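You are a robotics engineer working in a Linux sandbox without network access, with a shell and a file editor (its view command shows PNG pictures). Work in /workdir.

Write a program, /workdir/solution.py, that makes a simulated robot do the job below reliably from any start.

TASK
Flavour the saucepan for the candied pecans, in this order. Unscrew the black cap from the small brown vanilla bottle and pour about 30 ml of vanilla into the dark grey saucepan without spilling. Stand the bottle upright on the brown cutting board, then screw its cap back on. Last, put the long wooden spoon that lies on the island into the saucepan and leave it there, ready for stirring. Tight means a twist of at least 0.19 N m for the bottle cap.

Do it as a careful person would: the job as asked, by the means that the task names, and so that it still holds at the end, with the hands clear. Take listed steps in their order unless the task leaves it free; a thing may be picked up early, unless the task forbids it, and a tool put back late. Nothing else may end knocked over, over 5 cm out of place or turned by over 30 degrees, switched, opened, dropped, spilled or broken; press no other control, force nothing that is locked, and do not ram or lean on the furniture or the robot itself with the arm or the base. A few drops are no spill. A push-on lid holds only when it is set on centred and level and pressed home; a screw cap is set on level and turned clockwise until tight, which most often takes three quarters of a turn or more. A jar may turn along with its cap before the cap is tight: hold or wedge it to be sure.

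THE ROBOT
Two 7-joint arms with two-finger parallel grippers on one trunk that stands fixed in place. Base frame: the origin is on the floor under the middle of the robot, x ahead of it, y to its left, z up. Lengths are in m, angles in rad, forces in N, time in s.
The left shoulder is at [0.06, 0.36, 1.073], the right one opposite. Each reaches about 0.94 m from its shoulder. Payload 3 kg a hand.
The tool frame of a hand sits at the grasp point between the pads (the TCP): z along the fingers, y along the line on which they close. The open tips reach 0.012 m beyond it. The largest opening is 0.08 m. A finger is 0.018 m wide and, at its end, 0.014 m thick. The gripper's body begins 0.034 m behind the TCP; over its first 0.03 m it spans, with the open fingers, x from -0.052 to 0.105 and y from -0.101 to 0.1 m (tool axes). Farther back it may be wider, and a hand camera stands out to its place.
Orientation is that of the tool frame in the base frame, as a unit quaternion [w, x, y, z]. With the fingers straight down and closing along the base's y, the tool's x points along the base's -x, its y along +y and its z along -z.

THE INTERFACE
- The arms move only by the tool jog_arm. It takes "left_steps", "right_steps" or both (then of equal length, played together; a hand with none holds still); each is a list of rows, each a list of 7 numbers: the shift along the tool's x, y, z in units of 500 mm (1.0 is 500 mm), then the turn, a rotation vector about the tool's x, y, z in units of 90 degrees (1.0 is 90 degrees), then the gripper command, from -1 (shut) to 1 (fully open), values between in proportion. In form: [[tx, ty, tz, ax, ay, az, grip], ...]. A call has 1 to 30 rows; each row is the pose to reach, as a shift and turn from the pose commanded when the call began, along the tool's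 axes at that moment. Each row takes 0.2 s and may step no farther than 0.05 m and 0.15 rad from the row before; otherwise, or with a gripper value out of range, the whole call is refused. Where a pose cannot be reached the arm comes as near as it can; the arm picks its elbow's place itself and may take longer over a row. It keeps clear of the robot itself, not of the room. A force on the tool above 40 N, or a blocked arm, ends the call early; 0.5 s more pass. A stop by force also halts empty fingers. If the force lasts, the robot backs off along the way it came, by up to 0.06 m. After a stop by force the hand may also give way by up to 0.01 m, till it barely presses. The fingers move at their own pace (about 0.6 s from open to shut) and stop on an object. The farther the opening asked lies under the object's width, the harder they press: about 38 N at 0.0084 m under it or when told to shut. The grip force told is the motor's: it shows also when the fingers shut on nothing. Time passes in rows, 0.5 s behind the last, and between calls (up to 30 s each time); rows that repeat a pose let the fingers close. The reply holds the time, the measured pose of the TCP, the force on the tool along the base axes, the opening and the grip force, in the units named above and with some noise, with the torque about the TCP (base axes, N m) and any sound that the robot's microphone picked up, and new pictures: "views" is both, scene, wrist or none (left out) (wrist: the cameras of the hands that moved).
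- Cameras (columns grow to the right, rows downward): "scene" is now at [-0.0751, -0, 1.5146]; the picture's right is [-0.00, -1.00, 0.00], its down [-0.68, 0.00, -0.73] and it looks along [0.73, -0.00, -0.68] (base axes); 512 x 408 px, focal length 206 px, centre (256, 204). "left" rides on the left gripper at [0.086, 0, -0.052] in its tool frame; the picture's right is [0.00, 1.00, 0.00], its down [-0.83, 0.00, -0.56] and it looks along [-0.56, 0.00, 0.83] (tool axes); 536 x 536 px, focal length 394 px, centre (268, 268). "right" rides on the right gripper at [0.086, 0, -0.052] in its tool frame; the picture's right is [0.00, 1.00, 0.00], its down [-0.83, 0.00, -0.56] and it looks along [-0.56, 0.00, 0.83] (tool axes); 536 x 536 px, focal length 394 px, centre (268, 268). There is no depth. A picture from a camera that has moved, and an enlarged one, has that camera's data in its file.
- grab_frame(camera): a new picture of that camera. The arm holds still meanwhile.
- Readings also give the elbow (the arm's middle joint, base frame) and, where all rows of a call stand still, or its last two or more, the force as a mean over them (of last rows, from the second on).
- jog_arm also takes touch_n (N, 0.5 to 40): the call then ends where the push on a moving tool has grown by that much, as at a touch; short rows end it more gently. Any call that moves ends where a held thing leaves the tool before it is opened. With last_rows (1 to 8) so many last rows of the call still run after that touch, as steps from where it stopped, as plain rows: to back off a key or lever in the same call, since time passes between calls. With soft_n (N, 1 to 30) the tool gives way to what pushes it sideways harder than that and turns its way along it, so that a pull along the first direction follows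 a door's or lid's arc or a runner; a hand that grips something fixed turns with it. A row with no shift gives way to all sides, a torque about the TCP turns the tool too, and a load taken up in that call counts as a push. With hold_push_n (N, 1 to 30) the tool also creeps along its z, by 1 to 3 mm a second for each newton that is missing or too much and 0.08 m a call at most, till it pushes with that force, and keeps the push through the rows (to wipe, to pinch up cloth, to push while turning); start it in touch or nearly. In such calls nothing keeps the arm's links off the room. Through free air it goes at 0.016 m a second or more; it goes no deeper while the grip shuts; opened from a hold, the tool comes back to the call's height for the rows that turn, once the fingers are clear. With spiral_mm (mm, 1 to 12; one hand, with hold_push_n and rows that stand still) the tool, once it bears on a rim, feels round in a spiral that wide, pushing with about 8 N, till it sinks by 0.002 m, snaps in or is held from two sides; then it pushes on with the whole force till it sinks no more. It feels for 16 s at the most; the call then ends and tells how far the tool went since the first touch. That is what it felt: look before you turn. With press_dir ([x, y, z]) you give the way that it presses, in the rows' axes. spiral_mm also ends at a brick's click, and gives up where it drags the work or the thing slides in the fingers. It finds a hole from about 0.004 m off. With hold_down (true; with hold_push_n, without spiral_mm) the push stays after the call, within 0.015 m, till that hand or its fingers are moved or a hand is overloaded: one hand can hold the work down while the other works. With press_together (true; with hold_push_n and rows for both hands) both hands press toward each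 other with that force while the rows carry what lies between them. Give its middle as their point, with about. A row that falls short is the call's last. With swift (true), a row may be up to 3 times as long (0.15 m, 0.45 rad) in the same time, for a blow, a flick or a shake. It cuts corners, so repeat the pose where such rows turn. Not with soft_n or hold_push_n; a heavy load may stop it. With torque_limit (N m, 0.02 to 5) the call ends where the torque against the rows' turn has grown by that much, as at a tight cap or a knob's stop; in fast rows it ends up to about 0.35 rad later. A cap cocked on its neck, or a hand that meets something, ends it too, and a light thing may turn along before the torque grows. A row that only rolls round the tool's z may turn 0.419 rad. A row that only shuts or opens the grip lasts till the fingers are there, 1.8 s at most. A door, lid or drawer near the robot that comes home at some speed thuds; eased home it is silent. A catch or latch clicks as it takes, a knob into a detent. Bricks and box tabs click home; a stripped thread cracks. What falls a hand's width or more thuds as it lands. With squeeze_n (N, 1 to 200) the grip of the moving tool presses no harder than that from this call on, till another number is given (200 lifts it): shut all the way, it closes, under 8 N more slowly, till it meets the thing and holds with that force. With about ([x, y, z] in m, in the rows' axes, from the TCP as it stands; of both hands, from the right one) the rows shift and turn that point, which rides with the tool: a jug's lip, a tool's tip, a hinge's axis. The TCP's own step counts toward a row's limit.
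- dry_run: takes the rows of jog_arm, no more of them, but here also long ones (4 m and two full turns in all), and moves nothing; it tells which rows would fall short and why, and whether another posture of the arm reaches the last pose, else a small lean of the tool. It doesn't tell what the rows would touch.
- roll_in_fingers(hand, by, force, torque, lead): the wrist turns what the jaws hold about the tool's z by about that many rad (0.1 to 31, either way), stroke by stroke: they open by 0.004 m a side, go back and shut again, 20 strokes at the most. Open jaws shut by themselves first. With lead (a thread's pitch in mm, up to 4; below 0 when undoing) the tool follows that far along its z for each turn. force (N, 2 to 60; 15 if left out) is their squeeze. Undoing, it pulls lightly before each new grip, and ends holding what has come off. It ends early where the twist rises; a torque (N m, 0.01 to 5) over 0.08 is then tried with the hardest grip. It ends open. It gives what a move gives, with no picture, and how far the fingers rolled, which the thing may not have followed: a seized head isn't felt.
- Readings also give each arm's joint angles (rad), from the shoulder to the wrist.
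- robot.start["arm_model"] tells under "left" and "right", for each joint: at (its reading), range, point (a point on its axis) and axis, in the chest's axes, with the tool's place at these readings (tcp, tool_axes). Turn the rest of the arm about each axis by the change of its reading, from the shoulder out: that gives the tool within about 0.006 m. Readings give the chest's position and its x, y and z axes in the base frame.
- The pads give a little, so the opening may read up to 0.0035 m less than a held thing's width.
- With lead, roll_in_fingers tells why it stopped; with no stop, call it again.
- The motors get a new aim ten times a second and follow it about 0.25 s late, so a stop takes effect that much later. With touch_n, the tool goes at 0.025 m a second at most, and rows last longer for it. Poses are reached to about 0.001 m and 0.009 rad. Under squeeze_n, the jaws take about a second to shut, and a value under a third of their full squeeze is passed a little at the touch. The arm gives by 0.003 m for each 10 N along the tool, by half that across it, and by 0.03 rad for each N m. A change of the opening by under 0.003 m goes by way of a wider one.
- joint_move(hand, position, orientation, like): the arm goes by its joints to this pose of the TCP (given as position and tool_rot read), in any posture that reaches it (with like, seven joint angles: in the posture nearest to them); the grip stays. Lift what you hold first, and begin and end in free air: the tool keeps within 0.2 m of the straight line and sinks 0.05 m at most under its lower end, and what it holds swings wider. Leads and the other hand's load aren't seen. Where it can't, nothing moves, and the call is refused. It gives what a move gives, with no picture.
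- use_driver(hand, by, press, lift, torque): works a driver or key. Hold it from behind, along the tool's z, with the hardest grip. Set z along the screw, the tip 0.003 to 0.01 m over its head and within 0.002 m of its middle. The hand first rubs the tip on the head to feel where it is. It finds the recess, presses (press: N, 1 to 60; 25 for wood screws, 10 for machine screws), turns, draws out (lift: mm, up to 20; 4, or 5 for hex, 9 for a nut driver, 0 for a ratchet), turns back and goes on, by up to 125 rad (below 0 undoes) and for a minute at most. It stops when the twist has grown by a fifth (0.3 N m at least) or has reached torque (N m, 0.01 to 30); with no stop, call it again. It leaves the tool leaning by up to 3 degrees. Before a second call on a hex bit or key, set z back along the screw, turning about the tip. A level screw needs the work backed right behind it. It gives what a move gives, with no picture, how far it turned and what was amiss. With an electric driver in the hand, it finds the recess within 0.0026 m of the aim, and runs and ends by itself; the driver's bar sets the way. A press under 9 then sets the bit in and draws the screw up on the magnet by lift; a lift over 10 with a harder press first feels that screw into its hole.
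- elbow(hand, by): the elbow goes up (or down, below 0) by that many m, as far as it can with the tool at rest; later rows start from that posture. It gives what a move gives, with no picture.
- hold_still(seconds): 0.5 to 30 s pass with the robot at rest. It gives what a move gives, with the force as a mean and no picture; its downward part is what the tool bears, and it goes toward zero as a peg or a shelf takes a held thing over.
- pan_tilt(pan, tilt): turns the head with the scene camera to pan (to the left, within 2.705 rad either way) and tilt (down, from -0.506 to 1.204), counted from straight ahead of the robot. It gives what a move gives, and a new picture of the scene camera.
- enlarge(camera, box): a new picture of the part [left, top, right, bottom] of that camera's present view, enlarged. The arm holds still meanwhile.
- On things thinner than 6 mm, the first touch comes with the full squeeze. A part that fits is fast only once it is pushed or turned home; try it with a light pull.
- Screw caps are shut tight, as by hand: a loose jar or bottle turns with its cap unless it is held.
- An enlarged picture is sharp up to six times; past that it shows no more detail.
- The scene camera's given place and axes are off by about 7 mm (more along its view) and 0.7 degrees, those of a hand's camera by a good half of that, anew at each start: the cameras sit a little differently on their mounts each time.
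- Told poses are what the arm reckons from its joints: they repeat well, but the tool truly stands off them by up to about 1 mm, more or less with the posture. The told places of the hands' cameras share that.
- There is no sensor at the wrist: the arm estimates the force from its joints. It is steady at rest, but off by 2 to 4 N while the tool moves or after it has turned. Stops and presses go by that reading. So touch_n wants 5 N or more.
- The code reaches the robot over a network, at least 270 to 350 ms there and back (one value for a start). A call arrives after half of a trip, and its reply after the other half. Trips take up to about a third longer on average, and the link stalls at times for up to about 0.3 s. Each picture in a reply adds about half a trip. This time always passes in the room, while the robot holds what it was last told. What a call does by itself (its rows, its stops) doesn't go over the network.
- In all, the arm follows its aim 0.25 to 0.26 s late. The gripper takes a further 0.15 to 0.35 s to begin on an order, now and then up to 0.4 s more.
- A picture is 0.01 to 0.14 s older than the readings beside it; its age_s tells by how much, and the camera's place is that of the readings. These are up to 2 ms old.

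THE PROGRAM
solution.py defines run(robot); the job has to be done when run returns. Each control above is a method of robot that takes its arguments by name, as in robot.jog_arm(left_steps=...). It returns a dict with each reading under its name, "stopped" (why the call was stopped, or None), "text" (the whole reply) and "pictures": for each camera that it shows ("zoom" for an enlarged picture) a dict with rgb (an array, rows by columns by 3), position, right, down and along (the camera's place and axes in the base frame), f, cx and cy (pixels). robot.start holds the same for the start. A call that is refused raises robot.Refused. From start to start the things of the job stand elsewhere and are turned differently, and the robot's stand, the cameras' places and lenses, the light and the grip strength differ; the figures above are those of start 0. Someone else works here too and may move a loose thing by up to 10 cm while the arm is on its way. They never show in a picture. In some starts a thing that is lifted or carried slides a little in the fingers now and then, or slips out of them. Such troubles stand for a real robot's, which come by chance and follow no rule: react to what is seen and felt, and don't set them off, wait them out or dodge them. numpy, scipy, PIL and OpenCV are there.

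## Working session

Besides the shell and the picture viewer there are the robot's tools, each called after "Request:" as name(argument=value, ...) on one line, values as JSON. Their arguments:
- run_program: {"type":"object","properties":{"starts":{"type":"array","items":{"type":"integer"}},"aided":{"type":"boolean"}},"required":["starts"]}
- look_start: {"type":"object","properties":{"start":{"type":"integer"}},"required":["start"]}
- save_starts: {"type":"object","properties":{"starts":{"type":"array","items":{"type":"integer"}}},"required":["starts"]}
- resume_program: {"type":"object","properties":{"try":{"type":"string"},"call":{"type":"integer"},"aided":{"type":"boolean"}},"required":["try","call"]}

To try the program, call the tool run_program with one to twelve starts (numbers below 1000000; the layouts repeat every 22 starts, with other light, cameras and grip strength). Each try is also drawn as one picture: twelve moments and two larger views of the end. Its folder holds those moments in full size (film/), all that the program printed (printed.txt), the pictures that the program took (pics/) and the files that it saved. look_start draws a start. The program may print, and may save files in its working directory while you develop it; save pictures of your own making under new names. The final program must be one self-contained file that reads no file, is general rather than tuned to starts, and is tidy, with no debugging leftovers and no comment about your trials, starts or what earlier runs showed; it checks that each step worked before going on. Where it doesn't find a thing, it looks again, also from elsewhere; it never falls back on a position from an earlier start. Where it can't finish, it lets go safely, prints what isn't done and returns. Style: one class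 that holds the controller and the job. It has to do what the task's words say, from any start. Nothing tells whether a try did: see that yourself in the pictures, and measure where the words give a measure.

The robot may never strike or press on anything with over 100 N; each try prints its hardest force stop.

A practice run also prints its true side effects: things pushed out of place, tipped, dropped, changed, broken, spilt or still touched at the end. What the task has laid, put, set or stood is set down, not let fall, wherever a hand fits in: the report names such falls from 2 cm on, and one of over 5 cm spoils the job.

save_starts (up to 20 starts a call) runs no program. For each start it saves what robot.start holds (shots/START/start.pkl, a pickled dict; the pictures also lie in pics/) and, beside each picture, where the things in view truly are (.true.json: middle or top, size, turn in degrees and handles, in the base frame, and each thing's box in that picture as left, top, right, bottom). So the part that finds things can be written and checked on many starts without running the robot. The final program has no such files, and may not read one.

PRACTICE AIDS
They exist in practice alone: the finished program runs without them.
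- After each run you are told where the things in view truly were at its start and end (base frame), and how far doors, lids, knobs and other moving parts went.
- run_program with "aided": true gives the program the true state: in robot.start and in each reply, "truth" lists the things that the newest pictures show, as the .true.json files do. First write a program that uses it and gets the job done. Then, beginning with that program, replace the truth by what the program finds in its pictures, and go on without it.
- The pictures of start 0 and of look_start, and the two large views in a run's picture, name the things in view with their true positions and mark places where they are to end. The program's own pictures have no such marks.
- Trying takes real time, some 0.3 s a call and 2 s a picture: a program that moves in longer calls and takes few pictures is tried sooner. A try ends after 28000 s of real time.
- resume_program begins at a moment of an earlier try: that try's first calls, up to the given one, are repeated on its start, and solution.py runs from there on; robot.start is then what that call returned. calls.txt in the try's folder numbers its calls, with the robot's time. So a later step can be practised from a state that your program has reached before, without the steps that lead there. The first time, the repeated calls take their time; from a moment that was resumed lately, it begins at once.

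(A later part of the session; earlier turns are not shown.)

```bash
cd /workdir/dev; cat src/30_vision.py
```

```text
    # ------------------------------------------------------------------ pictures

    def view(self, picture, camera, gap=FULL_GAP):
        """A picture with its corrected camera and the colour fields that the finders use."""
        axes = np.array([picture["right"], picture["down"], picture["along"]])
        view = {"origin": np.array(picture["position"]), "axes": axes, "f": picture["f"],
                "centre": np.array([picture["cx"], picture["cy"]]) - 0.5, "rgb": picture["rgb"]}
        smooth = cv2.GaussianBlur(picture["rgb"].astype(np.float32), (0, 0), 0.8)
        log = np.log(smooth + 12.0)
        if camera != "scene":
            tool = Rotation.from_matrix(axes.T @ CAMERA_AXES).as_matrix()
            view["tool"] = (view["origin"] - tool @ CAMERA_PLACE, tool)
        if camera in self.mount:
            view = self.remounted(view, self.mount[camera])
            log[self.finger_mask(view, gap)] = np.nan
        red, green, blue = log.transpose(2, 0, 1)
        view.update(colour=log / 0.6, dark=-(red + green) / 0.7, red=(red - green) / 0.12,
                    yellow=(green - blue) / 0.12)
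        return view

    @staticmethod
    def remounted(view, error):
        """The view after a shift of its camera along its own axes and a small roll."""
        right, down, along = view["axes"]
        return dict(view, origin=view["origin"] + error[:3] @ view["axes"],
                    axes=np.array([right + error[3] * down, down - error[3] * right, along]))

    def finger_mask(self, view, gap):
        place, tool = view["tool"]
        mask = np.zeros(view["rgb"].shape[:2], np.uint8)
        for sign in (-1, 1):
            corners = [(x, sign * (gap / 2 + y), z) for x in (-0.009, 0.009)
                       for y, z in ((0, 0.011), (0.015, 0.011), (0, -0.006), (0.012, -0.03), (0.03, -0.03))]
            pixels = self.project(view, place + np.array(corners) @ tool.T)
            cv2.fillConvexPoly(mask, cv2.convexHull(pixels.round().astype(np.int32)), 1)
        return mask > 0

    @staticmethod
    def project(view, points):
        local = (points - view["origin"]) @ view["axes"].T
        return view["centre"] + view["f"] * local[..., :2] / np.maximum(local[..., 2:], 1e-3)

    def sample(self, view, field, points):
        """The field where the points appear; NaN out of sight."""
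        pixels = np.clip(self.project(view, points), -9, 9999).astype(np.float32)
        flat = pixels.reshape(-1, pixels.shape[-2], 2)
        values = cv2.remap(view[field], flat, None, cv2.INTER_LINEAR, borderValue=(np.nan,) * 3)
        return values.reshape(pixels.shape[:-1] + view[field].shape[2:])

    def contrast(self, view, field, edges):
        """How clearly the field drops from the inner to the outer edge points: -1 to 1, NaN if unseen.

        For the field "colour" any change counts.
        """
        drop = self.sample(view, field, edges[0]) - self.sample(view, field, edges[1])
        return np.tanh(np.linalg.norm(drop, axis=-1) if field == "colour" else drop)

    @staticmethod
    def rating(contrasts, seen=0.6):
        """Mean contrast along the last axis, lowered where less than the given share is in sight."""
        count = np.maximum(np.isfinite(contrasts).sum(-1), seen * contrasts.shape[-1])
        return np.nansum(contrasts, -1) / count

    @staticmethod
    def climb(score, start, steps):
        """The local maximum of score near start, and its value."""
        start, steps = np.array(start, float), np.array(steps, float)
        simplex = np.vstack([np.zeros(len(start)), np.eye(len(start))])
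        best = minimize(lambda x: -score(start + x * steps), simplex[0], method="Nelder-Mead",
                        options={"initial_simplex": simplex, "xatol": 0.02, "fatol": 1e-4})
        return start + best.x * steps, -best.fun

    @staticmethod
    def lattice(middle, reach, step):
        """Points of a level square about middle, indexed by x and then y."""
        ticks = np.arange(-round(reach / step), round(reach / step) + 1) * step
        return middle + ticks[:, None, None] * X + ticks[None, :, None] * Y

    @staticmethod
    def peaks(scores, count, apart):
        top = np.argwhere(scores == maximum_filter(scores, size=2 * apart + 1))
        return [tuple(index) for index in top[np.argsort(-scores[tuple(top.T)])[:count]]]

    def calibrate(self, hand, picture):
        """Find how the hand's camera sits on its mount from the edges of the open finger pads."""
        view = self.view(picture, hand)
        place, tool = view["tool"]
        points, normals = [], []
        for sign in (-1, 1):
            face, back, tip, root = sign * 0.04, sign * 0.049, 0.0102, -0.0048
            for start, end, normal in (((0.008, back, root), (0.008, back, tip), sign * Y),
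                                       ((0.008, face, tip), (0.008, back, tip), Z),
                                       ((0.008, face, root), (0.008, back, root), -Z),
                                       ((0.008, sign * 0.048, root), (-0.008, sign * 0.048, root), sign * Y)):
                points += list(np.linspace(start, end, 12)[1:-1])
                normals += [normal] * 10
        points, normals = place + np.array(points) @ tool.T, np.array(normals) @ tool.T

        def score(error, width):
            edges = (points - width * normals, points + width * normals)
            return self.rating(self.contrast(self.remounted(view, error), "dark", edges), 1.0)

        ticks = np.arange(-0.010, 0.0101, 0.001)
        errors = np.stack(np.meshgrid(ticks, ticks, 1.6 * ticks), -1).reshape(-1, 3)
        moved = points - (errors @ view["axes"])[:, None]
        coarse = self.rating(self.contrast(view, "dark", (moved - 0.001 * normals, moved + 0.001 * normals)), 1.0)
        error = np.append(errors[coarse.argmax()], 0.0)
        for width in (0.0006, 0.0002):
            error, _ = self.climb(lambda e: score(e, width), error, [0.0005] * 3 + [0.005])
        if score(error, 0.0006) > 0.7:
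            self.mount[hand] = error

    # ------------------------------------------------------------------ outlines

    def silhouette(self, view, profile, foot, width, axis=Z, count=64):
        """Points just inside and just outside the outline of a round, convex thing."""
        first = self.unit(np.cross(axis, X if abs(axis[0]) < 0.9 else Y))
        angles = np.linspace(0, 2 * np.pi, 48, endpoint=False)[:, None]
        ring = np.cos(angles) * first + np.sin(angles) * np.cross(axis, first)
        points = np.concatenate([foot + radius * ring + height * axis for radius, height in profile])
        hull = cv2.convexHull(self.project(view, points).astype(np.float32), returnPoints=False)[:, 0]
        loop = points[np.append(hull, hull[0])]
        sides = np.diff(loop, axis=0)
        run = np.append(0, np.cumsum(np.linalg.norm(np.diff(self.project(view, loop), axis=0), axis=1)))
        at = np.interp((np.arange(count) + 0.5) / count * run[-1], run, np.arange(len(run)))
        side = np.minimum(at.astype(int), len(sides) - 1)
        outline = loop[side] + (at - side)[:, None] * sides[side]
        normals = self.unit(np.cross(sides[side], outline - view["origin"]))
        normals *= np.sign(((outline - points.mean(0)) * normals).sum(1))[:, None]
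        return np.array([outline - width * normals, outline + width * normals])

    def bottle_edges(self, view, foot, width, axis=Z):
        """The outline of the capped bottle: its body where the cap doesn't hide it, and the cap."""
        top = foot + CAP_TOP * axis
        body = self.silhouette(view, BODY_PROFILE, foot, width, axis)
        sight = self.unit(body[1] - view["origin"])
        clear = np.linalg.norm(np.cross(top - 0.016 * axis - view["origin"], sight), axis=1) > 0.023
        return np.concatenate([body[:, clear], self.silhouette(view, CAP_PROFILE, top, width, axis, 36)], 1)

    def cap_edges(self, view, top, width):
        """The outline of the level cap and the edge of its top."""
        return np.concatenate([self.silhouette(view, CAP_PROFILE, top, width),
                               top + self.disc_edges(CAP_RADIUS - 0.0005, width, 32)], 1)

    def rim_edges(self, view, foot, width):
        """The saucepan's rim, which is lighter than the wall below it."""
        rim = foot + PAN_HEIGHT * Z + self.disc_edges(PAN_RADIUS - 0.001, 0.0, 64)[0]
        return np.array([rim - (0.006 + width) * Z, rim])

    def fit_round(self, views, edges, guess, reach, widths, field="dark"):
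        """Slide a round thing over a level plane until its outline fits; place and rating."""
        place = np.array(guess, float)
        for width in widths:
            shifts = self.lattice(np.zeros(3), reach, width / 2).reshape(-1, 1, 3)
            outlines = [edges(view, place, width) for view in views]
            scores = self.rating(np.concatenate(
                [self.contrast(view, field, outline[:, None] + shifts) for view, outline in zip(views, outlines)],
                -1), 0.8 / len(views))
            place, reach = place + shifts[scores.argmax(), 0], 1.5 * width
        return place, scores.max()

    def search_flat(self, views, field, edges, middle, reach, step, angles):
        """Rate a flat outline at every place of a lattice and every angle."""
        margin = int(np.ceil(np.linalg.norm(edges, axis=-1).max() / step)) + 1
        places = self.lattice(middle, reach, step)
        size = len(places)
        wide = self.lattice(middle, (size // 2 + margin) * step, step)
        maps = np.array([self.sample(view, field, wide) for view in views])
        scores = np.zeros((len(angles), size, size), np.float32)
        for total, angle in zip(scores, angles):
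            cells = np.round(edges @ self.turn(Z * angle).T / step).astype(int) + margin
            for (i, j, _), (k, m, _) in zip(*cells):
                drop = np.clip(maps[:, i:i + size, j:j + size] - maps[:, k:k + size, m:m + size], -1, 1)
                seen = np.isfinite(drop)
                total += np.where(seen, drop, 0).sum(0) / np.maximum(seen.sum(0, dtype=np.float32), 1)
        return places, scores / edges.shape[1]

    def fit_flat(self, views, field, edges, middle, reach, step, angles):
        """Best place, angle and rating of a flat outline; edges(width) gives its point pairs."""
        places, scores = self.search_flat(views, field, edges(1.2 * step), middle, reach, step, angles)
        best = np.unravel_index(scores.argmax(), scores.shape)
        pose = [*places[best[1:]][:2], angles[best[0]]]

        def score(pose, outline):
            placed = outline @ self.turn(Z * pose[2]).T + [pose[0], pose[1], middle[2]]
            contrasts = np.array([self.contrast(view, field, placed) for view in views])
            seen = np.isfinite(contrasts).sum(0)
            return self.rating(np.where(seen > 0, np.nansum(contrasts, 0) / np.maximum(seen, 1), np.nan), 0.8)

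        for width in (step, step / 2, step / 4):
            outline = edges(width)
            pose, _ = self.climb(lambda p: score(p, outline), pose, [width, width, 6 * width])
        return np.array([pose[0], pose[1], middle[2]]), pose[2], score(pose, edges(0.8 * step))

    @staticmethod
    def board_edges(width):
        along = np.linspace(-0.88, 0.88, 10)[:, None]
        half = np.append(BOARD_HALF, 0)
        sides = [(sign * out, side) for out, side in ((X, Y), (Y, X)) for sign in (-1, 1)]
        points = np.concatenate([(out + along * side) * half for out, side in sides])
        normals = np.repeat([out for out, _ in sides], len(along), 0)
        return np.array([points - width * normals, points + width * normals])

    def spoon_edges(self, width):
        middle, length, breadth = SPOON_BOWL
        angles = np.linspace(-2.4, 2.4, 13)[:, None]
        along = np.linspace(-SPOON_HALF + 0.008, middle - length - 0.01, 9)[:, None]
        points = [middle * X + length * np.cos(angles) * X + breadth * np.sin(angles) * Y,
                  along * X + SPOON_RADIUS * Y, along * X - SPOON_RADIUS * Y, [-SPOON_HALF * X]]
        normals = [self.unit(breadth * np.cos(angles) * X + length * np.sin(angles) * Y),
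                   [Y] * len(along), [-Y] * len(along), [-X]]
        points, normals = np.concatenate(points), np.concatenate(normals)
        return np.array([points - min(width, SPOON_RADIUS) * normals, points + width * normals])

    @staticmethod
    def disc_edges(radius, width, count=24):
        angles = np.linspace(0, 2 * np.pi, count, endpoint=False)[:, None]
        ring = np.cos(angles) * X + np.sin(angles) * Y
        return np.array([(radius - width) * ring, (radius + width) * ring])

    # ------------------------------------------------------------------ finders

    def find_board(self, views):
        """Middle of the board's top and the board's axes, or None."""
        angles = np.radians(np.arange(-90, 90, 5))
        place, angle, score = self.fit_flat(views, "red", self.board_edges, WITHIN_REACH, 0.4, 0.0125, angles)
        self.note("board", place, angle, score)
        return (place, self.turn(Z * angle)) if score > 0.5 else None

    def find_pan(self, views, near):
        """Middle of the saucepan's foot, or None."""
        rim = np.array([near[0], near[1], BOARD_TOP + PAN_HEIGHT])
        places, scores = self.search_flat(views, "dark", self.disc_edges(PAN_RADIUS, 0.012), rim, 0.32, 0.008, [0])
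        fits = []
        for peak in self.peaks(scores[0], 4, 4):
            foot, score = self.fit_round(views, lambda v, p, w: self.silhouette(v, PAN_PROFILE, p, w),
                                         places[peak] - PAN_HEIGHT * Z, 0.03, (0.01, 0.005))
            fits.append((score, foot))
        score, foot = max(fits, key=lambda fit: fit[0])
        foot, fine = self.fit_round(views, self.rim_edges, foot, 0.016, (0.002, 0.001))
        self.note("pan", foot, sorted(f[0] for f in fits), fine)
        return foot if score > 0.45 else None

    def find_handle(self, view, pan):
        """The level direction in which the saucepan's steel handle points."""
        ways = self.disc_edges(1.0, 0.0, 90)[0][:, None]
        spans = np.linspace(0.14, 0.25, 12)[:, None]
        spine = pan + spans * ways + np.interp(spans, (0.14, 0.19, 0.25), (0.105, 0.124, 0.13)) * Z
        left, right = (self.contrast(view, "colour", (spine, spine + sign * 0.025 * np.cross(ways, Z)))
                       for sign in (-1, 1))
        scores = self.rating(np.minimum(left, right))
        self.note("handle", np.degrees(np.arctan2(*ways[scores.argmax(), 0, 1::-1])), np.sort(scores)[::-1][[0, 4, 8]])
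        return ways[scores.argmax(), 0]

    def find_workplace(self, view):
        """The board, the saucepan on it and the direction of its handle; or None."""
        board = self.find_board([view])
        pan = None if board is None else self.find_pan([view], board[0])
        return None if pan is None else (board, pan, self.find_handle(view, pan))

    def find_bottle(self, views, near, reach):
        """Middle of the foot of the upright, capped bottle, or None."""
        places = self.lattice(np.array([near[0], near[1], COUNTER]), reach, 0.005)
        drops = []
        for view in views:
            aside = self.unit(np.cross(places - view["origin"], Z))
            for height, radius in ((0.015, 0.03), (0.05, 0.03), (0.08, 0.03), (0.095, 0.03), (0.128, 0.015)):
                for out in (aside, -aside):
                    edges = [places + height * Z + (radius + margin) * out for margin in (-0.008, 0.008)]
                    drops.append(self.contrast(view, "dark", edges))
        scores = self.rating(np.stack(drops, -1), 0.8 / len(views))
        fits = []
        for peak in self.peaks(scores, 6, 4):
            foot, score = self.fit_round(views, self.bottle_edges, places[peak], 0.02, (0.006, 0.004))
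            fits.append((score, foot))
        score, foot = max(fits, key=lambda fit: fit[0])
        self.note("bottle", foot, sorted(f[0] for f in fits if f[0] == score or np.linalg.norm(f[1] - foot) > 0.04))
        return foot if score > 0.45 else None

    def find_spoon(self, views, near, reach):
        """Middle of the lying spoon and the direction of its bowl, or None."""
        middle = self.at_height(near, COUNTER + SPOON_RADIUS)
        place, heading, score = self.fit_flat(views, "yellow", self.spoon_edges, middle, reach, 0.005,
                                              np.radians(np.arange(-180, 180, 3)))
        self.note("spoon", place, np.degrees(heading), score)
        return (place, self.turn(Z * heading) @ X) if score > 0.55 else None

    def find_cap(self, view, near, reach):
        """Middle of the cap's top, a plain disc, exactly, from a hand close above it; or None."""
        places = self.lattice(near, reach, 0.002)[:, :, None]
        inner, outer = self.disc_edges(CAP_RADIUS - 0.0005, 0.0025, 16)
        scores = self.rating(self.contrast(view, "colour", (places + inner, places + outer))
                             - self.contrast(view, "colour", (places + inner, places - 0.3 * inner)), 0.9)
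        fits = []
        for peak in self.peaks(scores, 6, 5):
            top, edge = self.fit_round([view], self.cap_edges, places[peak][0], 0.004, (0.0015, 0.0007), "colour")
            rings = top + self.disc_edges(CAP_RADIUS - 0.006, 0.0035)
            mottle = self.rating(self.contrast(view, "colour", (rings[1], np.roll(rings[0], 6, 0))))
            body = self.silhouette(view, BODY_PROFILE, top - CAP_TOP * Z, 0.004)
            fits.append((edge - mottle + self.rating(self.contrast(view, "dark", body)) / 2, top))
        score, top = max(fits, key=lambda fit: fit[0])
        self.note("cap", top, score, max([f[0] for f in fits if np.linalg.norm(f[1] - top) > 0.004]))
        return top if score > 0.42 else None

    def fit_upright(self, view, edges, guess, reach):
        """Place and rating of a dark upright thing seen from the side, free in all three directions."""
        place = np.array(guess, float)
        for width in (reach / 4, reach / 8, reach / 16):
            ticks = np.arange(-reach, reach + 1e-9, width / 2)
            shifts = np.stack(np.meshgrid(ticks, ticks, ticks), -1).reshape(-1, 1, 3)
            scores = self.rating(self.contrast(view, "dark", edges(view, place, width)[:, None] + shifts), 0.8)
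            place, reach = place + shifts[scores.argmax(), 0], 2 * width
        return place, scores.max()

    def neck_edges(self, view, top, width):
        edges = self.silhouette(view, NECK_PROFILE, top, width, count=96)
        return edges[:, edges.mean(0)[:, 2] > top[2] + NECK_PROFILE[0][1] + 0.001]

    def rate_spoons(self, view, middles, ways, width, seen=0.8):
        """How well the spoon, at any slope, fits the picture for each of the middles and directions."""
        middle, length, breadth = SPOON_BOWL
        along = np.linspace(-0.96, 0.94, 28)[:, None] * SPOON_HALF
        half = np.maximum(SPOON_RADIUS, breadth * np.sqrt(np.maximum(1 - ((along - middle) / length) ** 2, 0)))
        middles, ways = (vectors.reshape(-1, 1, 3) for vectors in np.broadcast_arrays(middles, ways))
        spine = middles + along * ways
        aside = self.unit(np.cross(ways, spine - view["origin"]))
        flat = (aside * self.unit(np.cross(ways, Z))).sum(-1, keepdims=True)
        radius = np.sqrt((half * flat) ** 2 + SPOON_RADIUS ** 2 * (1 - flat ** 2))
        ends = np.repeat([-1.0, 1.0], 4)[:, None] * ways
        edges = [np.concatenate([spine + (radius + margin) * aside, spine - (radius + margin) * aside,
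                                 middles + (SPOON_HALF + 1.5 * margin) * ends], 1) for margin in (-width, width)]
        return self.rating(self.contrast(view, "yellow", edges), seen)

    def spoon_lies(self, view, middle, way):
        """Whether a close picture, which shows only a part of the spoon, has it where it lay."""
        shifts = (np.arange(-0.1, 0.101, 0.003)[:, None, None] * way
                  + np.arange(-0.003, 0.0031, 0.001)[:, None] * np.cross(Z, way)).reshape(-1, 3)
        scores = self.rate_spoons(view, middle + shifts, way, 0.003, 0.4)
        there = scores[np.abs(shifts @ way) < 0.012].max()
        self.note("spoon", middle + shifts[scores.argmax()], there, scores.max())
        return there > max(0.6, scores.max() - 0.04)

    def held_spoon(self, view):
        """How far from its middle toward the bowl the left hand holds the spoon, and how far it dips."""
        place, tool = self.pose("left")
        offsets, dips = (grid.reshape(-1, 1) for grid in np.meshgrid(np.arange(-0.14, 0.1, 0.003),
                                                                     np.arange(-0.4, 0.41, 0.02)))
        ways = np.sin(dips) * tool[:, 2] - np.cos(dips) * tool[:, 0]
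        middles = place + SPOON_DEPTH * tool[:, 2] - offsets * ways
        aside = self.unit(np.cross(tool[:, 0], place - view["origin"]))
        scores = np.max([self.rate_spoons(view, middles + error * aside, ways, 0.004)
                         for error in np.linspace(-0.006, 0.006, 7)], 0)
        best = scores.argmax()
        self.note("spoon", middles[best], offsets[best], dips[best], scores[best])
        return (offsets[best, 0], dips[best, 0]) if scores[best] > 0.3 else None

    def spoon_in_pan(self, view):
        """Whether the spoon's bowl is on the saucepan's floor and its handle on the rim."""
        angles, depths, sides = (grid.reshape(-1, 1) for grid in np.meshgrid(
            np.radians(np.arange(0, 360, 3)), np.arange(0.03, 0.09, 0.01), np.arange(-0.04, 0.041, 0.004)))
        level = np.cos(angles) * X + np.sin(angles) * Y
        tips = self.pan + depths * level + sides * np.cross(Z, level) + (PAN_FLOOR + 0.003) * Z
        ways = self.unit((depths + np.sqrt(PAN_RADIUS ** 2 - sides ** 2)) * level - PAN_HEIGHT * Z)
        scores = self.rate_spoons(view, tips - SPOON_HALF * ways, ways, 0.004)
        self.note("spoon", (tips - SPOON_HALF * ways)[scores.argmax()], scores.max())
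        return scores.max() > 0.6

    def drips(self, before, after):
        """Whether drops show below the mouth of the tipped bottle that weren't in the picture before."""
        old, new = (view["colour"][:330, 385:, 2] for view in (before, after))
        darkening = cv2.erode(old, np.ones((13, 13), np.uint8)) - new - np.median(old - new)
        self.note("drips", np.count_nonzero(darkening > 0.4), np.degrees(np.arccos(after["tool"][1][2, 0])))
        return np.count_nonzero(darkening > 0.4) > 40
```

```bash
cd /workdir/dev; ls; ls ../runs | tail -15; cat ev sum build; cat x1.py; cat harness.py 2>/dev/null | head -100
```

```text
base0.py
build
cal.py
common.py
ev
harness.py
kin.py
mos
old_40_job.py.txt
q.py
replay.py
show
slide.py
src
sum
t1.py
t2.py
t3.py
x1.py
016_start3
016_start5
016_start8
016_start9
017_start8
018_start3
019_start20
020_start18
020_start2
020_start21
020_start4
020_start6
020_start7
020_start8
020_start9
#!/usr/bin/env python3
# ev RUNDIRPATTERN from to
import sys,re,glob,os
d=sorted(glob.glob('/workdir/runs/'+sys.argv[1]))[-1]; a,b=int(sys.argv[2]),int(sys.argv[3]); n=0
f=d+'/dev.txt' if os.path.exists(d+'/dev.txt') else d+'/printed.txt'
for l in open(f):
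    m=re.match(r'\[(\d+)\]',l)
    if m: n=int(m.group(1))
    if a<=n<=b:
        l=re.sub(r' q=\[.*?\]| w=\S+','',l.rstrip()) if len(sys.argv)<5 else l.rstrip()
        l=l.replace('saucepan','pan').replace("the commanded pose is now the measured one","").replace("the commanded pose now lies on the row's line, as far along as the tool got","").replace("'","").replace(", ",",")
        if '# short' not in l: print(l[:330])
#!/usr/bin/env python3
import sys,re,glob,os
for d in sorted(glob.glob(f'/workdir/runs/{int(sys.argv[1]):03d}_*'),key=lambda d:int(d.split('start')[-1])):
    ev=[];step='';n=0
    for l in open(d+'/dev.txt'):
        m=re.match(r'\[(\d+)\]',l)
        if m: n=int(m.group(1))
        if 'STEP' in l: step=l.split()[2][:7]
        if m:
            if 'left the tool' in l: ev.append(f'{step}[{n}]SLIP')
            elif 'stopped' in l and not any(k in l for k in('as much as was asked','twist at the wrist rose')): ev.append(f'{step}[{n}]'+l[l.index('stopped'):][:90].strip())
            if 'heard' in l: ev.append(f'{step}[{n}]'+l[l.index('heard'):].split()[1])
        elif '# short' in l and 'None' in l: ev.append(f'{step}[{n}]'+l.strip()[2:-4])
        elif any('# '+k in l for k in sys.argv[2:]): ev.append(f'[{n}]'+l.strip()[2:])
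    print(d.split('/')[-1],n,' '.join(ev),open(d+'/printed.txt').read().strip()[-200:])
#!/bin/bash
cd /workdir/dev
if [ "$1" = final ]; then cat src/*.py | grep -v 'self\.note(' > ../solution.py; else cat src/*.py harness.py "$@" > ../solution.py; fi
python3 -m py_compile ../solution.py && rm -rf ../__pycache__; date
class T(Dev):
    """Pours beside the pan, so that the report measures the amount."""
    def pour(self):
        upright = self.level(POUR_HEADING)
        self.pan_moved()
        height = self.pan[2] + PAN_HEIGHT + PALM_HALF[1] + 0.018
        self.rise("left", height - 0.02, speed=0.08)
        self.reach("left", self.at_height(self.pan - 0.085 * upright[:, 1] + 0.17 * Y - 0.05 * X, height), upright, speed=0.1)
        self.neck()
        self.tip(upright)
        self.note("final", np.degrees(np.arccos(self.look("left")["tool"][1][2, 0])))
        self.reach("left", tool=upright, spin=0.35)
        raise RuntimeError("measuring")
JOB = T


import time, pickle
np.set_printoptions(precision=4, suppress=True, linewidth=200)
OUT = None
def out(*a):
    global OUT
    OUT = OUT or open('dev.txt', 'w')
    print(*a, file=OUT, flush=True)
class Dev(VanillaJob):
    n = 0; truth = {}; t0 = time.time(); log = []
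    def act(self, control, **a):
        t = time.time()
        r = super().act(control, **a); self.n += 1
        for th in r.get("truth", [])[::-1]: self.truth[th["name"]] = th
        hand = a.get("hand") or ("left" if "left_steps" in a else "right" if "right_steps" in a else None)
        extra = [l for l in r["text"].split("\n") if not l.startswith(("left_", "right_", "chest", "head", "clock", "left joints", "right joints", "taken"))]
        s = f"[{self.n}] t={self.state['clock']} w={time.time()-self.t0:.0f}(+{time.time()-t:.1f}) {control} { {k:(v if 'steps' not in k else len(v)) for k,v in a.items() if k not in ('position','orientation','like')} }"
        if hand and "left_position" in r: s += f" p={r[hand+'_position']} gap={r[hand+'_finger_gap']} F={r[hand+'_wrist_force']} Tz={r[hand+'_ft_torque'][2]} q={r[hand+'_joint angles']}"
        out(s, *extra)
        if r.get("pictures"):
            self.log.append(dict(n=self.n, cams={c: {k: v for k, v in p.items() if k != "rgb"} for c, p in r["pictures"].items()}, truth=r.get("truth"), aim=dict(self.aim), mount=dict(self.mount), state={k: v for k, v in self.state.items() if k not in ("pictures", "text", "arm_model")}, step=getattr(self, "stepname", ""), known={k: getattr(self, k) for k in ("pan", "bottle", "board", "spot", "handle") if hasattr(self, k)}))
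            pickle.dump(self.log, open("log.pkl", "wb"))
            if r.get("truth"): out("      true:", " | ".join(f"{t['name'].split()[-1]} {t['centre']} y{t['yaw']:.0f} t{t['tilt']}" for t in r["truth"] if t["name"] in ("vanilla bottle", "bottle cap", "saucepan", "wooden spoon")))
        return r
    def note(self, name, *a):
        if name == "STEP": self.stepname = a[0]
        err = ""
        T = self.truth
        try:
            if name == "pan":
                t = T["saucepan"]; y = np.radians(t["yaw"]); ref = np.array(t["centre"][:2]) - 0.0885 * np.array([np.cos(y), np.sin(y)])
            elif name in ("bottle", "hanging"): ref = np.array(T["vanilla bottle"]["centre"]) - [0, 0, 0.067]
            elif name == "neck": ref = np.array(T["vanilla bottle"]["centre"]) + [0, 0, 0.067]
            elif name == "cap": ref = np.array(T["bottle cap"]["centre"]) + [0, 0, 0.0085]
            elif name == "spoon": ref = np.array(T["wooden spoon"]["centre"])
            err = "ERR " + str(((a[0][:len(ref)] - ref) * 1000).round(1))
        except (KeyError, UnboundLocalError): pass
        out("   #", name, *[np.round(x, 4) if isinstance(x, (float, np.floating, list)) else x for x in a], err)
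JOB = Dev
def run(robot):
    job = JOB(robot)
    for th in robot.start.get("truth", [])[::-1]: job.truth[th["name"]] = th
    job.run()
```

```bash
cd /workdir/dev; ./ev 020_start21 30 49 | cut -c1-330
```

```text
[30] t=76.1 jog_arm {right_steps: 8,touch_n: 12} p=[0.5706,0.0733,1.0707] gap=0.0296 F=[-0.8,0.0,0.1] Tz=-0.04
[31] t=77.8 jog_arm {right_steps: 4} p=[0.5707,0.0736,1.0944] gap=0.0296 F=[-1.4,1.7,-0.9] Tz=0.09
[32] t=77.8 grab_frame {camera: left}
      true: bottle [0.569,0.074,0.988] y-128 t0 | pan [0.648,0.189,0.988] y-80 t0 | spoon [0.455,0.182,0.921] y-82 t0 | cap [0.57,0.072,1.093] y-162 t0
   # neck [0.5704 0.074  1.0539] 0.9335 [ 0.0012 -0.0005 -0.0015] ERR [ 1.4 -0.  -1.1]
   # STEP pour
[33] t=80.1 jog_arm {right_steps: 4} p=[0.5703,0.0733,1.1649] gap=0.0296 F=[-1.4,1.7,-0.6] Tz=-0.05
[34] t=82.5 jog_arm {right_steps: 7} p=[0.4718,0.025,1.3037] gap=0.0296 F=[-2.2,0.8,-0.2] Tz=-0.06
[35] t=82.5 grab_frame {camera: right}
      true: bottle [0.569,0.074,0.988] y-128 t0 | pan [0.648,0.189,0.988] y-80 t0 | spoon [0.455,0.182,0.921] y-82 t0 | cap [0.472,0.025,1.303] y-161 t26
   # pan [0.6354 0.2785 0.921 ] [0.3609 0.3651 0.7339 0.7344] 0.7529 ERR [2.8 2.3]
[36] t=85.6 jog_arm {left_steps: 10} p=[0.5698,0.0737,1.0875] gap=0.0 F=[1.7,2.3,-2.1] Tz=-0.49 stopped in row 10 (left hand): the held thing left the tool; 
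[37] t=91.4 jog_arm {left_steps: 25} p=[0.542,0.5203,1.1269] gap=0.0 F=[3.5,-1.1,-0.8] Tz=0.02
[38] t=91.4 grab_frame {camera: left}
      true: bottle [0.569,0.079,0.988] y-129 t0 | pan [0.648,0.189,0.988] y-80 t0 | spoon [0.455,0.182,0.921] y-82 t0 | cap [0.472,0.024,1.302] y-161 t26
   # neck [0.537  0.5287 1.1902] 0.3948 [-0.004   0.0082 -0.013 ] ERR [-32.  449.7 135.2]
[39] t=91.4 grab_frame {camera: left}
      true: bottle [0.569,0.079,0.988] y-129 t0 | pan [0.648,0.189,0.988] y-80 t0 | spoon [0.455,0.182,0.921] y-82 t0 | cap [0.472,0.024,1.302] y-161 t26
   # neck [0.5368 0.5287 1.1903] 0.3946 [-0.004   0.0082 -0.013 ] ERR [-32.2 449.7 135.3]
[40] t=91.4 grab_frame {camera: left}
      true: bottle [0.569,0.079,0.988] y-129 t0 | pan [0.648,0.189,0.988] y-80 t0 | spoon [0.455,0.182,0.921] y-82 t0 | cap [0.472,0.024,1.302] y-161 t26
   # neck [0.5368 0.5287 1.1903] 0.3969 [-0.004   0.0082 -0.013 ] ERR [-32.2 449.7 135.3]
[41] t=96.5 jog_arm {right_steps: 12} p=[0.4906,-0.0667,1.3035] gap=0.0296 F=[-1.2,1.6,2.8] Tz=-0.16
[42] t=103.4 jog_arm {right_steps: 30} p=[0.4903,-0.0659,0.9588] gap=0.0296 F=[-0.9,0.0,0.5] Tz=-0.13
[43] t=104.6 jog_arm {right_steps: 2} p=[0.4902,-0.0662,0.9468] gap=0.0296 F=[-0.3,-0.5,0.0] Tz=-0.33
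[44] t=107.6 jog_arm {right_steps: 11,touch_n: 7} p=[0.4901,-0.0666,0.9275] gap=0.0296 F=[0.9,1.3,1.9] Tz=0.14
[45] t=109.0 jog_arm {right_steps: 1} p=[0.4897,-0.0665,0.9274] gap=0.0488 F=[1.8,0.8,0.1] Tz=0.04 stops so far: 1,the hardest at 40 N stopped in row 1 (right hand): the force on the tool passed its limit at 40 N (the readings are from after the stop); 
[46] t=111.9 jog_arm {right_steps: 10} p=[0.4901,-0.0665,1.0174] gap=0.0548 F=[0.7,0.0,-0.7] Tz=0.14 stops so far: 1,the hardest at 40 N
[47] t=113.9 jog_arm {right_steps: 6} p=[0.4903,-0.0671,1.165] gap=0.0548 F=[1.2,-0.8,0.2] Tz=0.16 stops so far: 1,the hardest at 40 N
[48] t=116.6 jog_arm {left_steps: 9} p=[0.4802,0.4865,1.1468] gap=0.0 F=[3.8,-1.3,-2.4] Tz=0.0 stops so far: 1,the hardest at 40 N
[49] t=118.2 jog_arm {left_steps: 4} p=[0.4802,0.4867,1.1647] gap=0.0 F=[1.4,-0.9,-2.5] Tz=-0.19 stops so far: 1,the hardest at 40 N
```

```bash
cd /workdir/dev; ./ev 020_start7 24 40 q | cut -c1-330; echo; ./ev 020_start7 64 80 q| cut -c1-330
```

```text
[24] t=56.2 w=82(+3.8) jog_arm {right_steps: 1} p=[0.7222,-0.0218,1.053] gap=0.0294 F=[-0.7,-0.3,-0.5] Tz=0.3 q=[0.483,0.681,-0.019,1.119,0.014,1.342,1.415]
[25] t=60.3 w=93(+10.9) jog_arm {right_steps: 16} p=[0.7221,-0.0207,1.0542] gap=0.0294 F=[1.0,4.1,2.2] Tz=-0.3 q=[0.305,0.7,0.265,1.107,-0.168,1.36,-0.405]
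[26] t=62.0 w=96(+3.2) jog_arm {right_steps: 1} p=[0.7221,-0.0215,1.0541] gap=0.0424 F=[1.2,1.5,1.2] Tz=-0.17 q=[0.304,0.691,0.264,1.124,-0.169,1.344,-0.405]
[27] t=64.5 w=100(+3.8) jog_arm {right_steps: 8} p=[0.7226,-0.0215,1.0539] gap=0.0424 F=[-0.3,0.1,-0.4] Tz=0.4 q=[0.49,0.681,-0.03,1.115,0.017,1.344,1.417]
[28] t=66.4 w=104(+3.8) jog_arm {right_steps: 1} p=[0.7223,-0.0215,1.0535] gap=0.0294 F=[-1.1,-0.6,0.2] Tz=0.33 q=[0.49,0.682,-0.028,1.114,0.017,1.347,1.412]
[29] t=70.5 w=113(+8.9) jog_arm {right_steps: 16} p=[0.7219,-0.0208,1.0548] gap=0.0294 F=[1.3,3.4,1.9] Tz=-0.24 q=[0.312,0.693,0.255,1.114,-0.166,1.353,-0.405]
[30] t=73.0 w=117(+3.9) jog_arm {right_steps: 8,touch_n: 12} p=[0.7221,-0.0218,1.0709] gap=0.0294 F=[0.3,1.1,-0.5] Tz=0.05 q=[0.318,0.693,0.255,1.073,-0.166,1.393,-0.405]
[31] t=74.6 w=120(+3.3) jog_arm {right_steps: 4} p=[0.7223,-0.0212,1.0946] gap=0.0294 F=[-0.4,0.6,-1.7] Tz=-0.1 q=[0.326,0.702,0.253,0.995,-0.164,1.461,-0.41]
[32] t=74.6 w=121(+1.5) grab_frame {camera: left}
      true: bottle [0.721,-0.021,0.988] y94 t0 | pan [0.798,0.089,0.988] y-80 t0 | spoon [0.579,0.048,0.921] y90 t0 | cap [0.721,-0.023,1.094] y61 t0
   # neck [ 0.7217 -0.02    1.0537] 0.9494 [-0.0002  0.0005 -0.0015] ERR [ 0.7  1.  -1.3]
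   # STEP pour
[33] t=77.8 w=127(+5.9) jog_arm {right_steps: 4} p=[0.7215,-0.0221,1.1647] gap=0.0294 F=[0.7,0.2,-0.8] Tz=-0.09 q=[0.487,0.899,-0.049,0.447,0.038,1.794,-0.483]
[34] t=79.0 w=130(+2.4) jog_arm {right_steps: 7} p=[0.7123,-0.0263,1.1804] gap=0.0294 F=[0.4,0.9,-0.7] Tz=0.08 q=[0.466,1.059,-0.026,0.105,0.056,1.936,-0.482] right hand out of reach,approached as far as the arm can: row 2 (row 2: joint 4 at its end (1 is at the shoulder); short by 0.016 m and 0.035 rad)
[35] t=79.0 w=132(+1.7) grab_frame {camera: right}
      true: bottle [0.72,-0.021,0.988] y94 t0 | pan [0.798,0.089,0.988] y-80 t0 | spoon [0.579,0.048,0.921] y90 t0 | cap [0.711,-0.027,1.18] y61 t3
   # pan [0.7851 0.1761 0.921 ] [0.2916 0.3757 0.4834 0.5175] 0.4753 ERR [ 2.4 -0.1]
[36] t=82.5 w=136(+4.5) jog_arm {left_steps: 10} p=[0.722,-0.0214,1.1019] gap=0.0593 F=[-2.4,0.8,-21.1] Tz=0.43 q=[0.531,0.408,0.105,1.796,-2.269,0.871,-0.703]
[37] t=88.3 w=149(+12.6) jog_arm {left_steps: 25} p=[0.692,0.4235,1.1268] gap=0.0593 F=[-1.7,-1.4,-4.2] Tz=0.42 q=[0.19,0.003,-0.195,2.271,-2.449,0.834,-0.511]
[38] t=88.3 w=151(+1.9) grab_frame {camera: left}
      true: bottle [0.69,0.422,1.134] y123 t1 | pan [0.798,0.089,0.988] y-80 t0 | spoon [0.579,0.048,0.921] y90 t0 | cap [0.711,-0.027,1.18] y61 t4
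   # neck [0.6904 0.4222 1.1997] 0.8746 [-0.0007 -0.0017 -0.0035] ERR [ 0.4  0.2 -1.3]
[39] t=94.2 w=167(+16.7) jog_arm {left_steps: 22} p=[0.6926,0.4231,1.127] gap=0.0593 F=[-1.7,-0.4,-3.6] Tz=0.36 q=[0.183,0.003,-0.187,2.269,-2.443,0.833,-1.698]
[40] t=94.2 w=172(+4.8) grab_frame {camera: left}
      true: bottle [0.694,0.416,1.13] y131 t69 | pan [0.798,0.089,0.988] y-80 t0 | spoon [0.579,0.048,0.921] y90 t0 | cap [0.711,-0.027,1.18] y61 t4

[64] t=124.3 w=395(+13.1) jog_arm {left_steps: 1,views: wrist} p=[0.6928,0.4236,1.1274] gap=0.0593 F=[-2.3,0.0,-3.8] Tz=0.33 q=[0.18,0.003,-0.187,2.267,-2.445,0.831,-1.911]
      true: bottle [0.694,0.416,1.128] y145 t81 | pan [0.798,0.089,0.988] y-80 t0 | spoon [0.579,0.048,0.921] y90 t0 | cap [0.711,-0.027,1.18] y61 t4
   # drips 2592 80.1749
   # poured 75.8734 80.1749 80.0
[65] t=137.3 w=473(+77.7) hold_still {seconds: 12.0}
[66] t=137.3 w=478(+5.4) grab_frame {camera: left}
      true: bottle [0.694,0.416,1.128] y145 t81 | pan [0.798,0.089,0.988] y-80 t0 | spoon [0.579,0.048,0.921] y90 t0 | cap [0.711,-0.027,1.18] y61 t4
   # final 80.1852
[67] t=143.1 w=503(+25.0) jog_arm {left_steps: 22} p=[0.6924,0.4233,1.1272] gap=0.0593 F=[-3.0,0.7,-2.9] Tz=0.15 q=[0.169,0.003,-0.175,2.271,-2.447,0.836,-0.515]
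[68] t=144.4 w=506(+3.0) jog_arm {right_steps: 15} p=[0.7121,-0.0289,1.1815] gap=0.0294 F=[0.2,0.9,-0.5] Tz=0.01 q=[0.464,1.047,-0.028,0.122,0.054,1.939,-0.461] right hand out of reach,approached as far as the arm can: row 2 (row 2: joint 4 at its end (1 is at the shoulder); short by 0.009 m and 0.052 rad)
[69] t=145.7 w=509(+2.8) jog_arm {right_steps: 26} p=[0.7121,-0.0309,1.179] gap=0.0294 F=[0.5,1.6,0.7] Tz=-0.05 q=[0.461,1.066,-0.03,0.091,0.054,1.95,-0.449] right hand out of reach,approached as far as the arm can: row 2 (row 2: joint 4 at its end (1 is at the shoulder); short by 0.009 m and 0.017 rad)
[70] t=147.5 w=514(+5.0) jog_arm {right_steps: 30,touch_n: 7} p=[0.7139,-0.0296,1.1723] gap=0.0294 F=[-0.2,-0.9,-0.2] Tz=-0.04 q=[0.461,1.07,-0.028,0.106,0.056,1.941,-0.449] right hand out of reach,approached as far as the arm can: row 5 (row 5: joint 4 at its end (1 is at the shoulder); short by 0.004 m and 0.0 rad)
[71] t=149.4 w=518(+4.3) jog_arm {right_steps: 30,touch_n: 7} p=[0.7152,-0.0286,1.1667] gap=0.0294 F=[0.7,-1.0,0.0] Tz=0.07 q=[0.471,1.077,-0.169,0.106,0.188,1.937,-0.456] right hand out of reach,approached as far as the arm can: row 5 (row 5: joint 4 at its end (1 is at the shoulder); short by 0.004 m and 0.0 rad)
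[72] t=151.2 w=523(+4.5) jog_arm {right_steps: 30,touch_n: 7} p=[0.7173,-0.0284,1.1595] gap=0.0294 F=[-2.0,0.8,0.2] Tz=0.05 q=[0.48,1.089,-0.298,0.108,0.311,1.934,-0.461] right hand out of reach,approached as far as the arm can: row 5 (row 5: joint 4 at its end (1 is at the shoulder); short by 0.004 m and 0.0 rad)
[73] t=152.7 w=525(+2.3) jog_arm {right_steps: 1} p=[0.7173,-0.0283,1.1597] gap=0.0546 F=[-2.3,0.6,0.4] Tz=0.04 q=[0.48,1.087,-0.298,0.11,0.311,1.934,-0.461] heard: thud
[74] t=154.3 w=528(+2.8) jog_arm {right_steps: 10} p=[0.7154,-0.0292,1.1888] gap=0.0546 F=[-1.0,1.3,-1.0] Tz=-0.01 q=[0.548,0.827,-0.264,0.525,0.225,1.787,-0.497] right hand out of reach,approached as far as the arm can: row 4 (row 4: the arm is stretched; short by 0.005 m and 0.0 rad)
[75] t=161.2 w=540(+12.1) jog_arm {left_steps: 30} p=[0.7154,0.0838,1.1267] gap=0.0593 F=[-2.3,0.6,-4.0] Tz=0.33 q=[0.422,0.227,0.093,1.995,-2.278,0.881,-0.667]
[76] t=163.7 w=545(+4.6) jog_arm {left_steps: 10} p=[0.7271,0.0194,1.1284] gap=0.0593 F=[-2.9,-0.2,-3.3] Tz=0.54 q=[0.436,0.321,0.127,1.857,-2.356,0.803,-0.576] stops so far: 1,the hardest at 50 N stopped in row 9 (left hand): the force on the tool passed its limit at 50 N (the readings are from after the stop) (hand on the othe
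[77] t=167.4 w=551(+6.5) jog_arm {left_steps: 14} p=[0.7227,-0.0192,1.0001] gap=0.0593 F=[-1.7,0.8,-2.7] Tz=0.46 q=[0.517,0.569,0.136,1.812,-2.375,1.011,-0.557] stops so far: 1,the hardest at 50 N
[78] t=170.4 w=556(+4.7) jog_arm {left_steps: 11,touch_n: 7} p=[0.722,-0.02,0.981] gap=0.0593 F=[1.1,0.0,-1.6] Tz=0.1 q=[0.522,0.606,0.133,1.806,-2.386,1.035,-0.536] stops so far: 1,the hardest at 50 N
[79] t=171.7 w=558(+1.9) jog_arm {left_steps: 1} p=[0.7222,-0.0201,0.9806] gap=0.0801 F=[1.0,0.0,0.1] Tz=0.01 q=[0.524,0.607,0.133,1.805,-2.386,1.037,-0.534] stops so far: 1,the hardest at 50 N
[80] t=174.4 w=560(+2.2) jog_arm {left_steps: 9} p=[0.6524,-0.0202,1.0005] gap=0.0801 F=[1.8,0.3,0.2] Tz=0.02 q=[0.571,0.438,0.161,2.033,-2.323,1.117,-0.522] stops so far: 1,the hardest at 50 N
```

```bash
cd /workdir/dev; ./ev 020_start8 30 36 q | cut -c1-330; echo; ./ev 020_start8 68 80 q| cut -c1-330
```

```text
[30] t=70.5 w=117(+5.0) jog_arm {right_steps: 8,touch_n: 12} p=[0.7237,0.0267,1.0704] gap=0.0296 F=[-0.6,1.0,-0.6] Tz=-0.12 q=[0.382,0.874,0.321,0.771,-0.246,1.527,-0.342]
[31] t=72.1 w=120(+3.8) jog_arm {right_steps: 4} p=[0.7238,0.0265,1.0939] gap=0.0299 F=[0.3,1.5,0.3] Tz=-0.06 q=[0.419,0.942,0.309,0.581,-0.25,1.642,-0.36]
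[32] t=72.1 w=122(+1.4) grab_frame {camera: left}
      true: bottle [0.723,0.026,0.988] y142 t0 | pan [0.798,0.139,0.988] y-80 t0 | spoon [0.593,0.223,0.921] y88 t0 | cap [0.724,0.026,1.093] y109 t1
   # neck [0.7245 0.0268 1.0546] 0.9375 [ 0.0005 -0.0003 -0.001 ] ERR [ 1.5  0.8 -0.4]
   # STEP pour
[33] t=74.1 w=125(+2.9) jog_arm {right_steps: 4} p=[0.7229,0.0252,1.1064] gap=0.0296 F=[-0.2,1.3,0.0] Tz=-0.08 q=[0.443,0.955,0.262,0.518,-0.216,1.679,-0.372] right hand out of reach,approached as far as the arm can: row 2 (row 2: the arm is stretched; short by 0.023 m and 0.0 rad)
[34] t=76.5 w=131(+6.0) jog_arm {right_steps: 8} p=[0.6247,-0.0217,1.3038] gap=0.0296 F=[0.3,1.9,-1.0] Tz=-0.08 q=[0.101,0.106,0.414,1.484,0.18,1.168,-0.536]
[35] t=76.5 w=133(+1.9) grab_frame {camera: right}
      true: bottle [0.723,0.026,0.988] y142 t0 | pan [0.798,0.139,0.988] y-80 t0 | spoon [0.593,0.223,0.921] y88 t0 | cap [0.625,-0.022,1.303] y115 t26
   # pan [0.7824 0.2261 0.921 ] [0.2797 0.3638 0.7265 0.7282] 0.7821 ERR [-0.2 -0. ]
[36] t=79.9 w=138(+4.9) jog_arm {left_steps: 10} p=[0.7249,0.0264,1.1072] gap=0.0593 F=[7.3,6.5,5.5] Tz=-0.83 q=[0.475,0.335,0.087,1.883,-2.353,0.84,-0.628]

[68] t=136.8 w=445(+3.8) grab_frame {camera: left}
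      true: bottle [0.698,0.463,1.128] y-158 t81 | pan [0.798,0.139,0.988] y-80 t0 | spoon [0.593,0.223,0.921] y88 t0 | cap [0.625,-0.021,1.303] y114 t26
   # final 81.0147
[69] t=142.8 w=478(+32.7) jog_arm {left_steps: 23} p=[0.6935,0.4724,1.1276] gap=0.0593 F=[5.7,6.8,7.2] Tz=-0.55 q=[0.099,0.017,-0.206,2.243,-2.566,0.777,-0.433]
[70] t=146.0 w=487(+8.5) jog_arm {right_steps: 12} p=[0.6449,-0.1141,1.304] gap=0.0296 F=[0.3,2.0,-1.5] Tz=0.0 q=[0.213,0.396,0.286,0.93,-0.117,1.829,0.445]
[71] t=152.9 w=504(+17.5) jog_arm {right_steps: 30} p=[0.6447,-0.1137,0.9588] gap=0.0196 F=[0.4,2.4,-1.1] Tz=0.22 q=[0.173,0.386,0.246,1.857,-0.12,0.911,0.471]
[72] t=153.9 w=506(+1.9) jog_arm {right_steps: 2} p=[0.6446,-0.1136,0.9586] gap=0.0 F=[0.9,3.2,-3.0] Tz=0.01 q=[0.175,0.386,0.246,1.859,-0.12,0.911,0.471] stopped in row 2 (right hand): the held thing left the tool; 
[73] t=156.9 w=512(+5.8) jog_arm {right_steps: 16,touch_n: 7} p=[0.6454,-0.1137,0.9443] gap=0.0 F=[1.3,0.3,1.2] Tz=0.21 q=[0.178,0.408,0.241,1.864,-0.127,0.883,0.475] stopped in row 11 (right hand): the force on the tool changed by as much as was asked; 
[74] t=158.5 w=515(+3.2) jog_arm {right_steps: 10,touch_n: 7} p=[0.6449,-0.1135,0.9443] gap=0.0 F=[0.4,-1.4,1.2] Tz=0.07 q=[0.178,0.407,0.241,1.866,-0.127,0.883,0.476] stopped in row 4 (right hand): the force on the tool changed by as much as was asked; 
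[75] t=159.9 w=518(+2.7) jog_arm {right_steps: 1} p=[0.645,-0.1135,0.9442] gap=0.025 F=[0.2,-1.4,1.1] Tz=0.06 q=[0.178,0.407,0.241,1.866,-0.127,0.881,0.476]
[76] t=162.7 w=523(+4.8) jog_arm {right_steps: 10} p=[0.6443,-0.1135,1.0344] gap=0.025 F=[-0.1,-0.7,-0.4] Tz=-0.21 q=[0.171,0.298,0.255,1.78,-0.087,1.073,0.45]
[77] t=164.8 w=527(+4.2) jog_arm {right_steps: 6} p=[0.6444,-0.1142,1.1649] gap=0.025 F=[0.1,-0.3,-0.8] Tz=-0.18 q=[0.175,0.239,0.258,1.524,-0.065,1.386,0.433]
[78] t=171.6 w=539(+12.4) jog_arm {left_steps: 30} p=[0.7165,0.1318,1.1259] gap=0.0592 F=[6.6,7.2,5.8] Tz=-0.84 q=[0.361,0.175,0.072,2.061,-2.363,0.84,-0.602]
[79] t=174.4 w=545(+5.6) jog_arm {left_steps: 10} p=[0.7237,0.0261,1.1251] gap=0.0592 F=[7.4,5.8,5.6] Tz=-0.65 q=[0.429,0.309,0.134,1.88,-2.337,0.819,-0.665]
[80] t=177.9 w=551(+6.2) jog_arm {left_steps: 13} p=[0.7239,0.0263,0.9975] gap=0.0592 F=[7.5,5.6,6.3] Tz=-0.76 q=[0.457,0.513,0.127,1.908,-2.454,1.005,-0.487]
```

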